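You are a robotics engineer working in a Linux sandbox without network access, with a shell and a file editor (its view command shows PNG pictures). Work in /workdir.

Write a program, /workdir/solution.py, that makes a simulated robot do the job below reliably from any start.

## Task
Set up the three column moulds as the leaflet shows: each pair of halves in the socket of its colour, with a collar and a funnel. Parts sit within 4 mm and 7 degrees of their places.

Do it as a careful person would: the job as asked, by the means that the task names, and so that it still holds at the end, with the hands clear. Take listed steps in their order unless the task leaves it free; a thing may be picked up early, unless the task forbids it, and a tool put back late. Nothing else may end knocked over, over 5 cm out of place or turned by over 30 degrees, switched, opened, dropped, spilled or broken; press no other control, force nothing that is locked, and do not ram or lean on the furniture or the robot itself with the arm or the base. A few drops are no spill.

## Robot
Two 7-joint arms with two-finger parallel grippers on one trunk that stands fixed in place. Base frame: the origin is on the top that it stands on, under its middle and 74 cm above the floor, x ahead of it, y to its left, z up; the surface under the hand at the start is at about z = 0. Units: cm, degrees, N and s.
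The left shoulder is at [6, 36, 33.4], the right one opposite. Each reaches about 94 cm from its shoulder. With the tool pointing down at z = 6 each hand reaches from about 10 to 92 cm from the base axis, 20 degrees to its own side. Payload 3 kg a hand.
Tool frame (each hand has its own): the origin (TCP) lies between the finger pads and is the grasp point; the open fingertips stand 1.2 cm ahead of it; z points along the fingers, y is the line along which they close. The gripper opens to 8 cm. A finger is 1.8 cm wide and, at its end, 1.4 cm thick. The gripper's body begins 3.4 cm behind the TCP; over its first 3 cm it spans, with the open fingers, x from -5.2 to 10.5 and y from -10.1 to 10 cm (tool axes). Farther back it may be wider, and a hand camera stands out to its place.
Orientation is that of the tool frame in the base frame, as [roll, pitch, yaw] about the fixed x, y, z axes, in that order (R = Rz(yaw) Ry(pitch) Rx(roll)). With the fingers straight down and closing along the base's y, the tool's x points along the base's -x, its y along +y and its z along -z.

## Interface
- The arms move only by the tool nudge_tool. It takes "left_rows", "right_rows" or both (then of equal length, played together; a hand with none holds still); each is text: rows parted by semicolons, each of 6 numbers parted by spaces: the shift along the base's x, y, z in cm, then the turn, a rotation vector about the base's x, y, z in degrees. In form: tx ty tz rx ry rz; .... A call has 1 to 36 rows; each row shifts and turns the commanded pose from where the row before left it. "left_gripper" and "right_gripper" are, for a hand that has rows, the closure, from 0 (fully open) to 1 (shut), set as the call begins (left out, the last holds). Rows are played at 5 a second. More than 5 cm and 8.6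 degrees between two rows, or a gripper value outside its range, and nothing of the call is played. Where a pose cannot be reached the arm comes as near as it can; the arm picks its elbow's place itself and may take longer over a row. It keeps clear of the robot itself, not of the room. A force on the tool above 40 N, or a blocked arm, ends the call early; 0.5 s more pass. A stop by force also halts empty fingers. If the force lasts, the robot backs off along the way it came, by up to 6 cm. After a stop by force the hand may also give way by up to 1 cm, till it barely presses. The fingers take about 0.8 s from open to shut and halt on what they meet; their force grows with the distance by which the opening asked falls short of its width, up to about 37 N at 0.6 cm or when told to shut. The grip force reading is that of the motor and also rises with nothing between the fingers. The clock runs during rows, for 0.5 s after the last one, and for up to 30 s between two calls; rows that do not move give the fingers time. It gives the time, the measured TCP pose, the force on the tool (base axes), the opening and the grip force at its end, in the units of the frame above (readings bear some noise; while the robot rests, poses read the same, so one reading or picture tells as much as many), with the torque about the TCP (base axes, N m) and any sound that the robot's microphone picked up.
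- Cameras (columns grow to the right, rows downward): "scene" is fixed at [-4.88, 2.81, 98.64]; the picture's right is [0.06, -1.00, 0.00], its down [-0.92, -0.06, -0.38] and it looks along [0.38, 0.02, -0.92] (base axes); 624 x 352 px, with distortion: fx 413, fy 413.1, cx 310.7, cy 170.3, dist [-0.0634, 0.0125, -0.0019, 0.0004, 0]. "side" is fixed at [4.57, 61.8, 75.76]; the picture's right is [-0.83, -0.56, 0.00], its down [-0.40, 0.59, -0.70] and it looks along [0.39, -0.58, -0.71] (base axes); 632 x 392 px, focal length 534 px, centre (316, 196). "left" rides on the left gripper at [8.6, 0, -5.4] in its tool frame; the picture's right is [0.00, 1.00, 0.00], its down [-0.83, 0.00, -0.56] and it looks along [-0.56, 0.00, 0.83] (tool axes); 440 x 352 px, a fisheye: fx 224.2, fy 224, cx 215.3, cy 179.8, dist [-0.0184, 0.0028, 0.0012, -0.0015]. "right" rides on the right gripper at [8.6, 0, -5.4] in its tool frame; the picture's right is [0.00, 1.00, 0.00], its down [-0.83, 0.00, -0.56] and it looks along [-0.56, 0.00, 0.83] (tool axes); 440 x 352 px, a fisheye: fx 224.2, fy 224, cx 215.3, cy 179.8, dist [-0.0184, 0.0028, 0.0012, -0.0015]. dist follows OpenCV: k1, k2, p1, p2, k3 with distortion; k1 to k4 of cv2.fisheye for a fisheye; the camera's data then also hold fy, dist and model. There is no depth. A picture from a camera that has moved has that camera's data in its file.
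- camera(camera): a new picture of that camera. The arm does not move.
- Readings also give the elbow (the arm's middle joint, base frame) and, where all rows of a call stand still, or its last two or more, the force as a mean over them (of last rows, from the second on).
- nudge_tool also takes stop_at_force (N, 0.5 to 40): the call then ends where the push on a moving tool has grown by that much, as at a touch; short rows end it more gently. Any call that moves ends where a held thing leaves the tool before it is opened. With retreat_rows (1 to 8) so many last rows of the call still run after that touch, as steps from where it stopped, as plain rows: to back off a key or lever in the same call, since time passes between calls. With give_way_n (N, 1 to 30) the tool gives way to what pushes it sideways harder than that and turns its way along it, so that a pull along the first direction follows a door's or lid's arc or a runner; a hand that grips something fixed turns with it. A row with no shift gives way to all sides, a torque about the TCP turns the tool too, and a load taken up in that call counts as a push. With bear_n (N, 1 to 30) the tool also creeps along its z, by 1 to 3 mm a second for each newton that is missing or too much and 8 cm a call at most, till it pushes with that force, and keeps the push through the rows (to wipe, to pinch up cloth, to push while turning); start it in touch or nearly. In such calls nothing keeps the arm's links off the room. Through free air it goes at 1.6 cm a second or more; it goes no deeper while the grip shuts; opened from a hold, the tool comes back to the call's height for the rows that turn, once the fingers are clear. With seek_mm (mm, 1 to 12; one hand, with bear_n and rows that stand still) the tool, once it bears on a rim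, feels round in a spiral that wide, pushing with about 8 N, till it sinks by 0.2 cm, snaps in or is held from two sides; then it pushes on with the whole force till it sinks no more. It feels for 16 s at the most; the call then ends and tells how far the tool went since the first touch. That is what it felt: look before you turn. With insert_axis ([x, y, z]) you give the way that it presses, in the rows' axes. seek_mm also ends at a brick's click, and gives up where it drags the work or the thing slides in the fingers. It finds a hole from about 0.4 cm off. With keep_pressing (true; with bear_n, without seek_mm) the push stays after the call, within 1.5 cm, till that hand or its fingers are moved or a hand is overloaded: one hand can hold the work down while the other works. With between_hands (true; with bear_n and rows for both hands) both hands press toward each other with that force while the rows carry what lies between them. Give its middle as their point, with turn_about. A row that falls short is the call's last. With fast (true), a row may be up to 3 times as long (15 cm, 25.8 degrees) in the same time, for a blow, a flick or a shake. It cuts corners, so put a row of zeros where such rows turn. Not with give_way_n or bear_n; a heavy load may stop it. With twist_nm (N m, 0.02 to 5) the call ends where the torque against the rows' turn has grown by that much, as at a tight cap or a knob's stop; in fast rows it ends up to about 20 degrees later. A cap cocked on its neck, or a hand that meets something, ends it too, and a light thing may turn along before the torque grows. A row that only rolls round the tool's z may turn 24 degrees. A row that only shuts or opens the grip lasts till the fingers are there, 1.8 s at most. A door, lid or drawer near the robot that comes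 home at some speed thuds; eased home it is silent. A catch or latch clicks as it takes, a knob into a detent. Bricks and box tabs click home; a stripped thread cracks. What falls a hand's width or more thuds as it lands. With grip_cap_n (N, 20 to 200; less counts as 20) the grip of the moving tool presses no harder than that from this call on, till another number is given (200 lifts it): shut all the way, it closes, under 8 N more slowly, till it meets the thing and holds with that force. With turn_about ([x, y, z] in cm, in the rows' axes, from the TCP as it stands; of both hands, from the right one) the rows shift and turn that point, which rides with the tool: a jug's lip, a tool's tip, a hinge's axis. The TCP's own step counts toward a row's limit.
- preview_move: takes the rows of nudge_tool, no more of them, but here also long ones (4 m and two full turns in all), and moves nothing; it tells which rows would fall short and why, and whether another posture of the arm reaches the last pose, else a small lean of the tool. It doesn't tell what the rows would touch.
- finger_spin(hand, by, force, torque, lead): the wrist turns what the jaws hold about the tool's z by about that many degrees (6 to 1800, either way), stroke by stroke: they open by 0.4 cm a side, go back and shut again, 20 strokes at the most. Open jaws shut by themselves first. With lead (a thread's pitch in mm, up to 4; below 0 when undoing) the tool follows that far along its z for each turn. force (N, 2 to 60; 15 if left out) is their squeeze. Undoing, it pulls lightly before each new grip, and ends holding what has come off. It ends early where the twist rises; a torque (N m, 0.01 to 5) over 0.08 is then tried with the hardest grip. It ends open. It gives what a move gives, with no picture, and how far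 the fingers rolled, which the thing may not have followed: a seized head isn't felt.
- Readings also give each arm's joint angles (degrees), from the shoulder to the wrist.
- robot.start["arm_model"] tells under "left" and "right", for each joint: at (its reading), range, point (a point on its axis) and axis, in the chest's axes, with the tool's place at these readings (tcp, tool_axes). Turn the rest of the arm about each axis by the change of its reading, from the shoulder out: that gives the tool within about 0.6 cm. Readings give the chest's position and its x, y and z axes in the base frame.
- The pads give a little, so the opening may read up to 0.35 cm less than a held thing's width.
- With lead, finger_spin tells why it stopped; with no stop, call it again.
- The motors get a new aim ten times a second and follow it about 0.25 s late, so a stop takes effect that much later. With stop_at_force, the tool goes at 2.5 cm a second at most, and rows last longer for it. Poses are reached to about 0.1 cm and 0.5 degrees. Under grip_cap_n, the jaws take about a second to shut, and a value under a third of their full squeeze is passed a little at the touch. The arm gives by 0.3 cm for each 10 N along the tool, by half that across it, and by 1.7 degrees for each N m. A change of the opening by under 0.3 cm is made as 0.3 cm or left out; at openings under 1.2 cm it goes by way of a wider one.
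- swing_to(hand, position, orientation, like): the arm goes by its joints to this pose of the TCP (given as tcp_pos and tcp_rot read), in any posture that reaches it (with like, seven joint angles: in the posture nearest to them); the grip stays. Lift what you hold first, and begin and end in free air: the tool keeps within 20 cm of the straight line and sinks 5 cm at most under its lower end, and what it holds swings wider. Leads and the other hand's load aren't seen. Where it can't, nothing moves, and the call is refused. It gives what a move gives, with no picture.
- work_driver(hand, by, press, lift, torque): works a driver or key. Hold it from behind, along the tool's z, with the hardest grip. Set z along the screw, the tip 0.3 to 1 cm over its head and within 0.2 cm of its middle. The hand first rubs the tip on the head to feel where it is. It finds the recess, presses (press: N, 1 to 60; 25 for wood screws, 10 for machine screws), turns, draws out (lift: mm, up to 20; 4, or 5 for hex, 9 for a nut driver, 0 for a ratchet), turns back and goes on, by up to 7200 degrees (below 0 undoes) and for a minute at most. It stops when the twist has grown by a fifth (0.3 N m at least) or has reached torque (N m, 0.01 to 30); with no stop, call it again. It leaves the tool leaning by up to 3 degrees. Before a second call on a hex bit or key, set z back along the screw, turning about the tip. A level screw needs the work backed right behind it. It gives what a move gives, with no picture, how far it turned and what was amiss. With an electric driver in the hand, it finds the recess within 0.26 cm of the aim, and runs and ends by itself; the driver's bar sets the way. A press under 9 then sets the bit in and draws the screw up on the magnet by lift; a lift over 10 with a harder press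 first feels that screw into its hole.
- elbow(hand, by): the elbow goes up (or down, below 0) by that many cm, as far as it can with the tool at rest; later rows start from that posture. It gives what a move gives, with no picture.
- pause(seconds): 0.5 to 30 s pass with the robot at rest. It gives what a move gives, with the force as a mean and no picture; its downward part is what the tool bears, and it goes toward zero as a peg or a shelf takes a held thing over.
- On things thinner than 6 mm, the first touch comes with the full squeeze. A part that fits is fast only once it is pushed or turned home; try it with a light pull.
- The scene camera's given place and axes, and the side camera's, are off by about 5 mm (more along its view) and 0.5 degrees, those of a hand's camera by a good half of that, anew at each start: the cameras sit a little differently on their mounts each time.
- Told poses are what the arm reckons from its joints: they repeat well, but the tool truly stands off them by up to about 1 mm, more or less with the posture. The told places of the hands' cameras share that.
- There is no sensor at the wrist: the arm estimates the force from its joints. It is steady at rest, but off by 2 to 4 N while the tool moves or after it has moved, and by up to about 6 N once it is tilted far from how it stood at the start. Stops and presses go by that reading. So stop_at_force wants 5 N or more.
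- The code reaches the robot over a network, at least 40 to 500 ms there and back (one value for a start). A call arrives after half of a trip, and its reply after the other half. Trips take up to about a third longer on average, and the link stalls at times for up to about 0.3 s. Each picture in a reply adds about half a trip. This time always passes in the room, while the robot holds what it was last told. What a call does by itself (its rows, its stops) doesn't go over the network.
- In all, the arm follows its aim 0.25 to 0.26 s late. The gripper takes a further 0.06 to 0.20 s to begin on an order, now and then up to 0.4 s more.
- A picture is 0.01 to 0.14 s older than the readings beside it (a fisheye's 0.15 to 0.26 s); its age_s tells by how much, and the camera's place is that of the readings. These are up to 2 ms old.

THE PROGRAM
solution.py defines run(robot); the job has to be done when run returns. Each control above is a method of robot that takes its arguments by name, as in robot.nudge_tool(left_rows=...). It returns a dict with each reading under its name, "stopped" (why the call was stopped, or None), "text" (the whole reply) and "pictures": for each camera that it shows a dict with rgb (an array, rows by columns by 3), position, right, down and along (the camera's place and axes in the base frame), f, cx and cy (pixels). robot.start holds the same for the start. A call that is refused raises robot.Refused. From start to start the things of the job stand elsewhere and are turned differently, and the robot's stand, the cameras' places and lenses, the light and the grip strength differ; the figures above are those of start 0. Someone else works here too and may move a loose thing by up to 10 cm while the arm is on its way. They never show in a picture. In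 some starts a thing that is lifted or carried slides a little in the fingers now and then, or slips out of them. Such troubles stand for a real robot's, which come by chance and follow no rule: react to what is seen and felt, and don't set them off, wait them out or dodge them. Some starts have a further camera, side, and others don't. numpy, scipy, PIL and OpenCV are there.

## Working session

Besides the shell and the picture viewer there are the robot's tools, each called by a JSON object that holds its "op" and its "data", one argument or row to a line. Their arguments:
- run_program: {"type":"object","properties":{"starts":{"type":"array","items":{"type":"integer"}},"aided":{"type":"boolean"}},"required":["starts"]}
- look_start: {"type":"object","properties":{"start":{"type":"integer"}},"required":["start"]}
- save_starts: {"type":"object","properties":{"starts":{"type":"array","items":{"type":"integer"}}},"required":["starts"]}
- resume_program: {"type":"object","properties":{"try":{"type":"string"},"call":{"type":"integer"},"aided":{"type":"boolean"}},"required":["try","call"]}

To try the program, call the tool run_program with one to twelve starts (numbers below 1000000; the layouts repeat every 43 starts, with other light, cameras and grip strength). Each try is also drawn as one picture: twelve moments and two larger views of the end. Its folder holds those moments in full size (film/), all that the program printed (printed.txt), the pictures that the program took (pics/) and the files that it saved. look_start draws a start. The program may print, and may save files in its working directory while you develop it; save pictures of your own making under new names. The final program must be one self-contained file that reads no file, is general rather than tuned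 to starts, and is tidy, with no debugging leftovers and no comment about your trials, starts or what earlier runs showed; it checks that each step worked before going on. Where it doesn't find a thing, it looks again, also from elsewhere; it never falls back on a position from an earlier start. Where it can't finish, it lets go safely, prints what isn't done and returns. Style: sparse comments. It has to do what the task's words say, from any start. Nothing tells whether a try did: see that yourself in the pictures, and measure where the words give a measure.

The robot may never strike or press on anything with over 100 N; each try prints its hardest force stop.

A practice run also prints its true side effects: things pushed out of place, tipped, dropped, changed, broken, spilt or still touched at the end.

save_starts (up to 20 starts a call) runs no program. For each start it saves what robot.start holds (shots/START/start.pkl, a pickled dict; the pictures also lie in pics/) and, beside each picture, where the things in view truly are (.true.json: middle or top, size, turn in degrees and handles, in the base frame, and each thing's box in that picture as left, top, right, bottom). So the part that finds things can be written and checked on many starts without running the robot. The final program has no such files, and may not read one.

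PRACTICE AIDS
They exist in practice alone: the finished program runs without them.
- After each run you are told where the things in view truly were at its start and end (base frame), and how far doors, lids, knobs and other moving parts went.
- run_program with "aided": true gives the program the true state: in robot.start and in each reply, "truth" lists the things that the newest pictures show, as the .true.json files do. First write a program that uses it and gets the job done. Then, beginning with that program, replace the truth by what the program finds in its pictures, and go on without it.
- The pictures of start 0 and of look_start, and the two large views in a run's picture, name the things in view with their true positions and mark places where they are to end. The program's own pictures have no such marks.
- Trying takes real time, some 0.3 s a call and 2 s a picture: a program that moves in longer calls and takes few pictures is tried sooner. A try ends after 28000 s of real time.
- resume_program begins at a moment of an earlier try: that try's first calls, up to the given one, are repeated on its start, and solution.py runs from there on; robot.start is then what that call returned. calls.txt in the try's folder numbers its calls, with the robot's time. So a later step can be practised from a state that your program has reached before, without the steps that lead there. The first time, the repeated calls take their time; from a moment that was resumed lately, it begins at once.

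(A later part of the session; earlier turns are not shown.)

View /workdir/tmp/a.png

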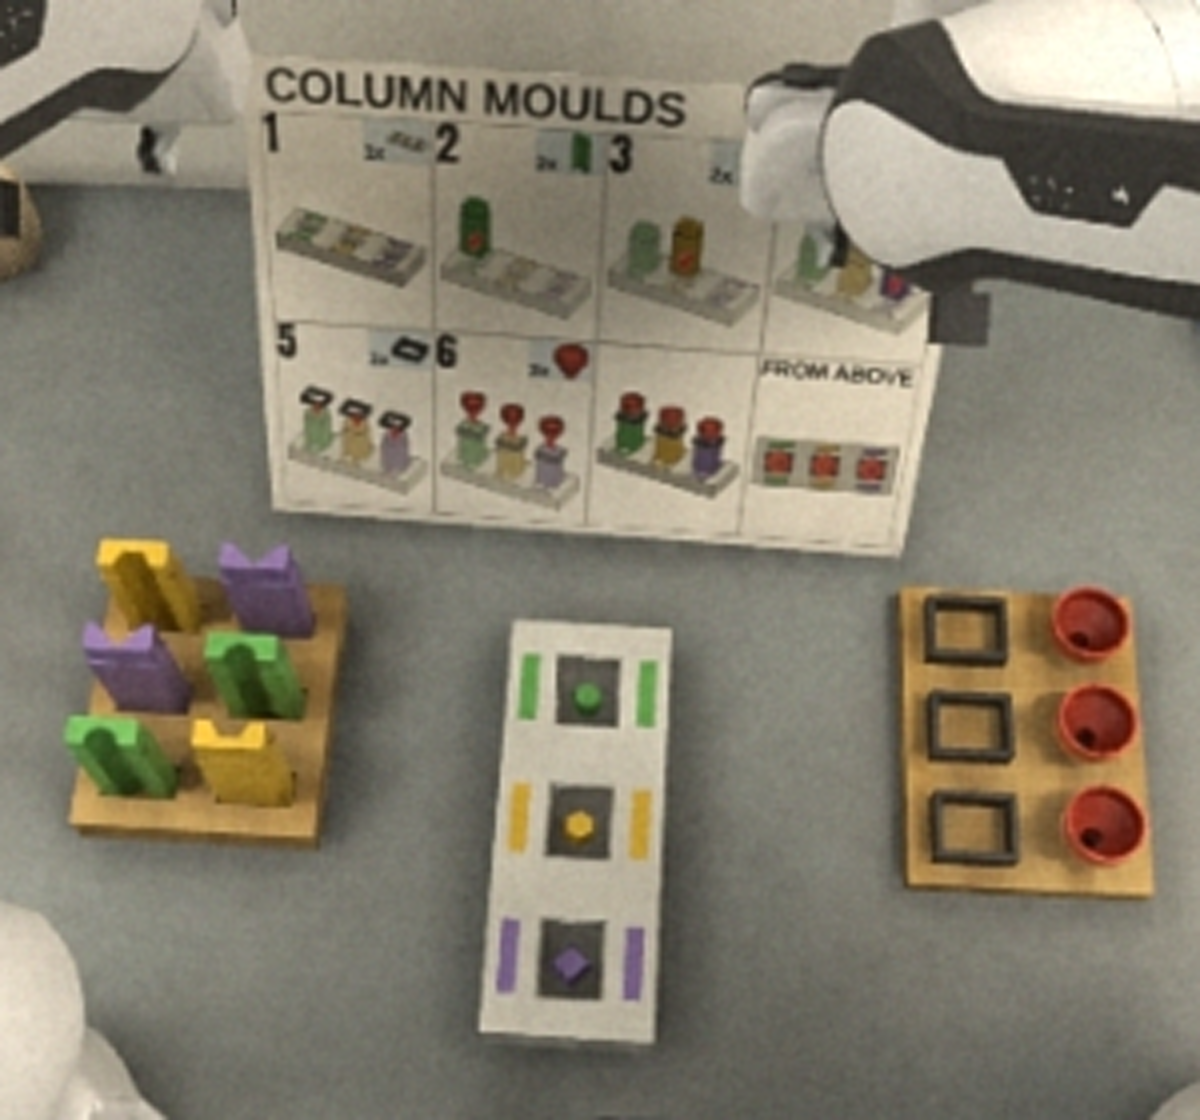

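View /workdir/tmp/b.png

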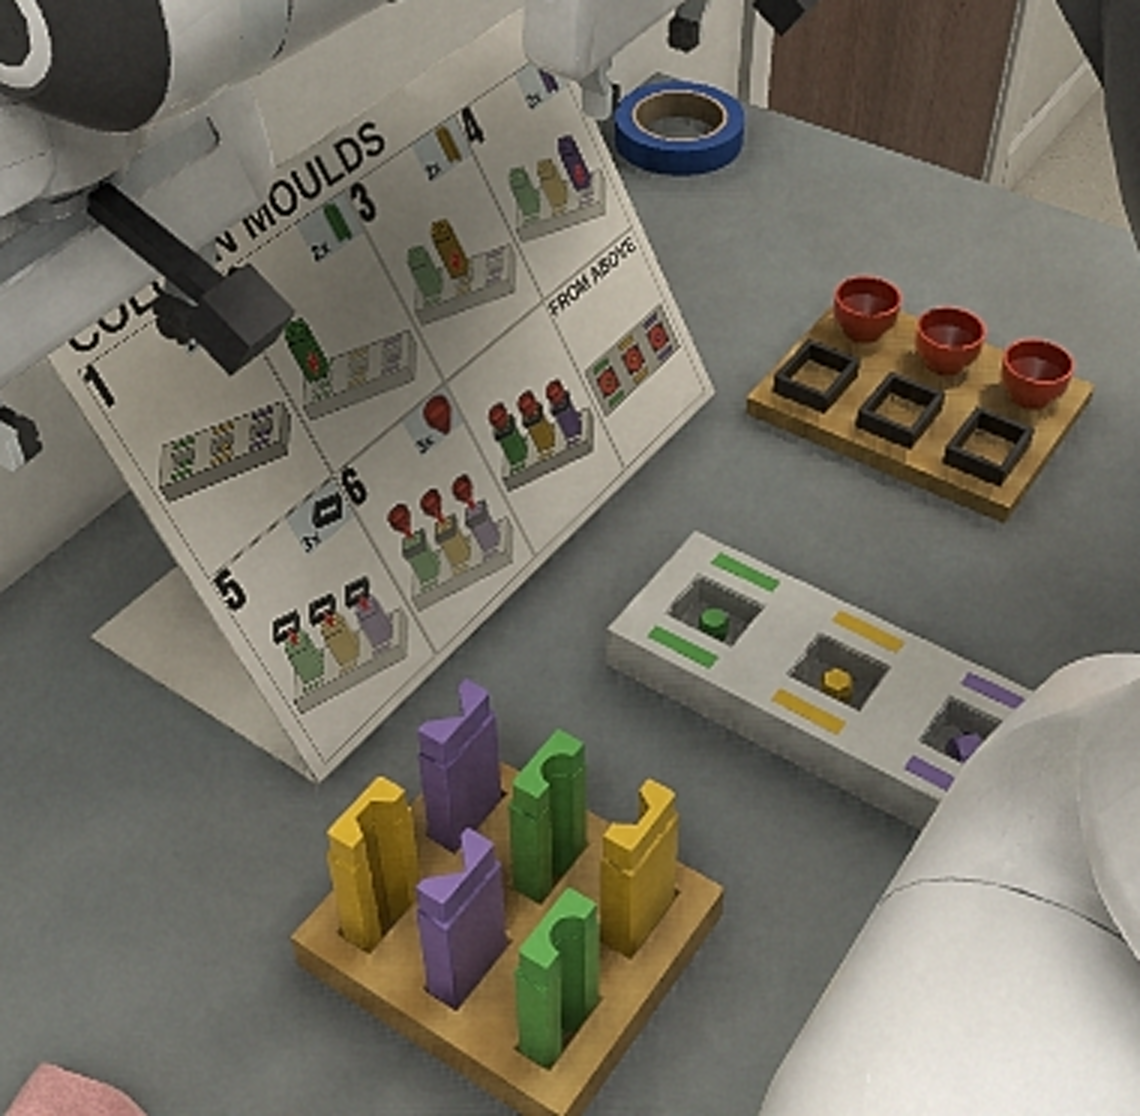

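```bash
cd /workdir; cat > dev/ov2.py <<'E'
import pickle,json,glob,numpy as np,cv2
for s in range(60):
    th={}
    for f in glob.glob(f'shots/{s}/pics/*.true.json'):
        for t in json.load(open(f))['things']:
            th[(t['name'],tuple(t['centre']))]=t
    if s<14 or s in(43,44,56,51):
        print(s)
        for k,t in sorted(th.items()): print('   ',t['name'],t['centre'],t['size'],t['yaw'],t['tilt'])
for g in range(4):
    ims=[pickle.load(open(f'shots/{s}/start.pkl','rb'))['pictures']['scene']['rgb'][:,:,::-1] for s in range(g*12,g*12+12)]
    ims=[cv2.putText(np.ascontiguousarray(cv2.resize(i,(624,352))),str(g*12+k),(5,25),0,1,(0,0,255),2) for k,i in enumerate(ims)]
    cv2.imwrite(f'tmp/ov{g}.png',np.vstack([np.hstack(ims[r*3:r*3+3]) for r in range(4)]))
E
python3 dev/ov2.py | head -130
```

```text
0
    column collar [26.9, -19.9, 2.4] [5.1, 4.3, 1.6] -90.0 0
    column collar [33.5, -19.9, 2.4] [5.1, 4.3, 1.6] -90.0 0
    column collar [40.1, -19.9, 2.4] [5.1, 4.3, 1.6] -90.0 0
    column mould leaflet [56.4, 4.5, 13.3] [42.0, 19.3, 26.5] -92.0 0
    column stand [25.8, 4.0, 1.7] [26.0, 10.0, 3.4] 180.0 0
    funnel holder [33.5, -23.5, 0.8] [15.0, 20.0, 1.6] -90.0 0
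    green column half [26.9, 31.1, 6.3] [4.4, 1.8, 11.0] -90.0 0
    green column half [32.5, 23.9, 6.3] [4.4, 1.8, 11.0] -90.0 0
    pouring funnel [26.9, -27.3, 2.6] [4.8, 4.6, 4.5] 90.0 0
    pouring funnel [33.5, -27.3, 2.6] [4.8, 4.6, 4.5] 90.0 0
    pouring funnel [40.1, -27.3, 2.6] [4.8, 4.6, 4.5] 90.0 0
    purple column half [32.5, 31.1, 6.3] [4.4, 1.8, 11.0] 90.0 0
    purple column half [38.1, 23.9, 6.3] [4.4, 1.8, 11.0] 90.0 0
    shell holder [32.5, 27.5, 1.4] [15.0, 17.0, 2.8] -90.0 0
    yellow column half [26.9, 23.9, 6.3] [4.4, 1.8, 11.0] 90.0 0
    yellow column half [38.1, 31.1, 6.3] [4.4, 1.8, 11.0] -90.0 0
1
    ball of twine [68.0, 44.0, 3.5] [7.3, 7.3, 7.0] 120.0 0
    column collar [26.9, -24.9, 2.4] [5.1, 4.3, 1.6] -90.0 0
    column collar [33.5, -24.9, 2.4] [5.1, 4.3, 1.6] -90.0 0
    column collar [43.3, -23.4, 2.4] [5.1, 4.3, 1.6] 115.0 0
    column mould leaflet [58.7, -4.9, 13.3] [42.0, 19.3, 26.5] -89.0 0
    column stand [26.1, -0.5, 1.7] [26.0, 10.0, 3.4] 87.0 0
    funnel holder [33.5, -28.5, 0.8] [15.0, 20.0, 1.6] -90.0 0
    green column half [26.9, 26.1, 6.3] [4.4, 1.8, 11.0] -90.0 0
    green column half [32.5, 18.9, 6.3] [4.4, 1.8, 11.0] -90.0 0
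    pouring funnel [26.9, -32.3, 2.6] [4.8, 4.6, 4.5] 90.0 0
    pouring funnel [33.5, -32.3, 2.6] [4.8, 4.6, 4.5] 90.0 0
    pouring funnel [40.1, -32.3, 2.6] [4.8, 4.6, 4.5] 90.0 0
    purple column half [32.5, 26.1, 6.3] [4.4, 1.8, 11.0] 90.0 0
    purple column half [38.1, 18.9, 6.3] [4.4, 1.8, 11.0] 90.0 0
    yellow column half [26.9, 18.9, 6.3] [4.4, 1.8, 11.0] 90.0 0
    yellow column half [38.1, 26.1, 6.3] [4.4, 1.8, 11.0] -90.0 0
2
    ball of twine [68.0, 44.0, 3.5] [7.3, 7.3, 7.0] 120.0 0
    column collar [22.8, -24.2, 2.2] [5.1, 4.3, 1.6] -152.0 26
    column collar [32.7, -23.6, 2.4] [5.1, 4.3, 1.6] -58.0 0
    column collar [42.2, -22.3, 2.4] [5.1, 4.3, 1.6] 132.0 0
    column mould leaflet [58.3, -4.1, 13.3] [42.0, 19.3, 26.5] -86.0 0
    column stand [33.2, -1.5, 1.7] [26.0, 10.0, 3.4] -124.0 0
    green column half [26.9, 26.1, 6.3] [4.4, 1.8, 11.0] -90.0 0
    green column half [32.5, 18.9, 6.3] [4.4, 1.8, 11.0] -90.0 0
    masking tape [66.5, -49.0, 1.3] [11.2, 11.2, 2.5] 90.0 0
    pouring funnel [26.9, -32.3, 2.6] [4.8, 4.6, 4.5] 90.0 0
    pouring funnel [33.5, -32.3, 2.6] [4.8, 4.6, 4.5] 90.0 0
    pouring funnel [40.1, -32.3, 2.6] [4.8, 4.6, 4.5] 90.0 0
    purple column half [32.5, 26.1, 6.3] [4.4, 1.8, 11.0] 90.0 0
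    purple column half [38.1, 18.9, 6.3] [4.4, 1.8, 11.0] 90.0 0
    yellow column half [26.9, 18.9, 6.3] [4.4, 1.8, 11.0] 90.0 0
    yellow column half [38.1, 26.1, 6.3] [4.4, 1.8, 11.0] -90.0 0
3
    ball of twine [68.0, 54.0, 3.5] [7.3, 7.3, 7.0] 120.0 0
    column collar [22.8, -15.6, 2.1] [5.1, 4.3, 1.6] -178.0 33
    column collar [32.0, -12.4, 2.4] [5.1, 4.3, 1.6] 44.0 0
    column collar [42.9, -15.5, 2.4] [5.1, 4.3, 1.6] -109.0 0
    column mould leaflet [57.9, 11.6, 13.3] [42.0, 19.3, 26.5] -91.0 0
    column stand [31.4, 12.9, 1.7] [26.0, 10.0, 3.4] 21.0 0
    green column half [26.9, 36.1, 6.3] [4.4, 1.8, 11.0] -90.0 0
    green column half [32.5, 28.9, 6.3] [4.4, 1.8, 11.0] -90.0 0
    pouring funnel [26.9, -22.3, 2.6] [4.8, 4.6, 4.5] 90.0 0
    pouring funnel [33.5, -22.3, 2.6] [4.8, 4.6, 4.5] 90.0 0
    pouring funnel [40.6, -27.7, 2.3] [4.8, 4.6, 4.5] 17.0 0
    purple column half [32.5, 36.1, 6.3] [4.4, 1.8, 11.0] 90.0 0
    purple column half [38.1, 28.9, 6.3] [4.4, 1.8, 11.0] 90.0 0
    shell holder [32.5, 32.5, 1.4] [15.0, 17.0, 2.8] -90.0 0
    yellow column half [26.9, 28.9, 6.3] [4.4, 1.8, 11.0] 90.0 0
    yellow column half [38.1, 36.1, 6.3] [4.4, 1.8, 11.0] -90.0 0
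4
    column collar [26.9, -14.9, 2.4] [5.1, 4.3, 1.6] -90.0 0
    column collar [33.5, -14.9, 2.4] [5.1, 4.3, 1.6] -90.0 0
    column collar [42.0, -19.2, 2.4] [5.1, 4.3, 1.6] 74.0 0
    column mould leaflet [57.9, 11.6, 13.3] [42.0, 19.3, 26.5] -97.0 0
    column stand [27.8, 3.9, 1.7] [26.0, 10.0, 3.4] 146.0 0
    green column half [26.9, 36.1, 6.3] [4.4, 1.8, 11.0] -90.0 0
    green column half [32.5, 28.9, 6.3] [4.4, 1.8, 11.0] -90.0 0
    masking tape [66.5, -39.0, 1.3] [11.2, 11.2, 2.5] 90.0 0
    pouring funnel [26.4, -30.3, 1.8] [4.8, 4.6, 4.5] -12.0 64
    pouring funnel [33.5, -22.3, 2.6] [4.8, 4.6, 4.5] 90.0 0
    pouring funnel [43.5, -27.9, 2.3] [4.8, 4.6, 4.5] 84.0 0
    purple column half [32.5, 36.1, 6.3] [4.4, 1.8, 11.0] 90.0 0
    purple column half [38.1, 28.9, 6.3] [4.4, 1.8, 11.0] 90.0 0
    shell holder [32.5, 32.5, 1.4] [15.0, 17.0, 2.8] -90.0 0
    yellow column half [26.9, 28.9, 6.3] [4.4, 1.8, 11.0] 90.0 0
    yellow column half [38.1, 36.1, 6.3] [4.4, 1.8, 11.0] -90.0 0
5
    ball of twine [68.0, 44.0, 3.5] [7.3, 7.3, 7.0] 120.0 0
    column collar [26.9, -24.9, 2.4] [5.1, 4.3, 1.6] -90.0 0
    column collar [33.5, -24.9, 2.4] [5.1, 4.3, 1.6] -90.0 0
    column collar [40.1, -24.9, 2.4] [5.1, 4.3, 1.6] -90.0 0
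    column mould leaflet [57.1, -8.9, 13.3] [42.0, 19.3, 26.5] -95.0 0
    column stand [28.4, 0.8, 1.7] [26.0, 10.0, 3.4] 16.0 0
    funnel holder [33.5, -28.5, 0.8] [15.0, 20.0, 1.6] -90.0 0
    green column half [26.9, 26.1, 6.3] [4.4, 1.8, 11.0] -90.0 0
    green column half [32.5, 18.9, 6.3] [4.4, 1.8, 11.0] -90.0 0
    pouring funnel [25.3, -40.2, 1.7] [4.8, 4.6, 4.5] 83.0 61
    pouring funnel [33.5, -32.3, 2.6] [4.8, 4.6, 4.5] 90.0 0
    pouring funnel [40.1, -32.3, 2.6] [4.8, 4.6, 4.5] 90.0 0
    purple column half [32.5, 26.1, 6.3] [4.4, 1.8, 11.0] 90.0 0
    purple column half [38.1, 18.9, 6.3] [4.4, 1.8, 11.0] 90.0 0
    yellow column half [26.9, 18.9, 6.3] [4.4, 1.8, 11.0] 90.0 0
    yellow column half [38.1, 26.1, 6.3] [4.4, 1.8, 11.0] -90.0 0
6
    ball of twine [63.0, 54.0, 3.5] [7.3, 7.3, 7.0] 120.0 0
    column collar [22.3, -13.2, 2.4] [5.1, 4.3, 1.6] -88.0 0
    column collar [28.9, -13.0, 2.4] [5.1, 4.3, 1.6] -88.0 0
    column collar [35.5, -12.8, 2.4] [5.1, 4.3, 1.6] -88.0 0
    column mould leaflet [51.8, -0.6, 13.3] [42.0, 19.3, 26.5] -93.0 0
    column stand [20.6, 6.0, 1.7] [26.0, 10.0, 3.4] 3.0 0
    green column half [21.9, 36.1, 6.3] [4.4, 1.8, 11.0] -90.0 0
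    green column half [27.5, 28.9, 6.3] [4.4, 1.8, 11.0] -90.0 0
    pouring funnel [22.6, -20.6, 2.6] [4.8, 4.6, 4.5] 92.0 0
    pouring funnel [29.2, -20.4, 2.6] [4.8, 4.6, 4.5] 92.0 0
    pouring funnel [35.8, -20.2, 2.6] [4.8, 4.6, 4.5] 92.0 0
    purple column half [27.5, 36.1, 6.3] [4.4, 1.8, 11.0] 90.0 0
    purple column half [33.1, 28.9, 6.3] [4.4, 1.8, 11.0] 90.0 0
    shell holder [27.5, 32.5, 1.4] [15.0, 17.0, 2.8] -90.0 0
    yellow column half [21.9, 28.9, 6.3] [4.4, 1.8, 11.0] 90.0 0
    yellow column half [33.1, 36.1, 6.3] [4.4, 1.8, 11.0] -90.0 0
7
    ball of twine [63.0, 44.0, 3.5] [7.3, 7.3, 7.0] 120.0 0
    column collar [20.6, -23.7, 2.4] [5.1, 4.3, 1.6] -138.0 0
    column collar [28.5, -24.9, 2.4] [5.1, 4.3, 1.6] -90.0 0
    column collar [35.1, -24.9, 2.4] [5.1, 4.3, 1.6] -90.0 0
    column mould leaflet [53.9, -3.8, 13.3] [42.0, 19.3, 26.5] -94.0 0
    column stand [24.9, -0.9, 1.7] [26.0, 10.0, 3.4] -106.0 0
    funnel holder [28.5, -28.5, 0.8] [15.0, 20.0, 1.6] -90.0 0
    green column half [21.9, 26.1, 6.3] [4.4, 1.8, 11.0] -90.0 0
    green column half [27.5, 18.9, 6.3] [4.4, 1.8, 11.0] -90.0 0
    pouring funnel [21.9, -32.3, 2.6] [4.8, 4.6, 4.5] 90.0 0Traceback (most recent call last):
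  File "/workdir/dev/ov2.py", line 9, in <module>
    for k,t in sorted(th.items()): print('   ',t['name'],t['centre'],t['size'],t['yaw'],t['tilt'])
                                                                     ~^^^^^^^^
KeyError: 'size'
```

View /workdir/tmp/ov0.png

```text
The path /workdir/tmp/ov0.png does not exist. Please provide a valid path.
```

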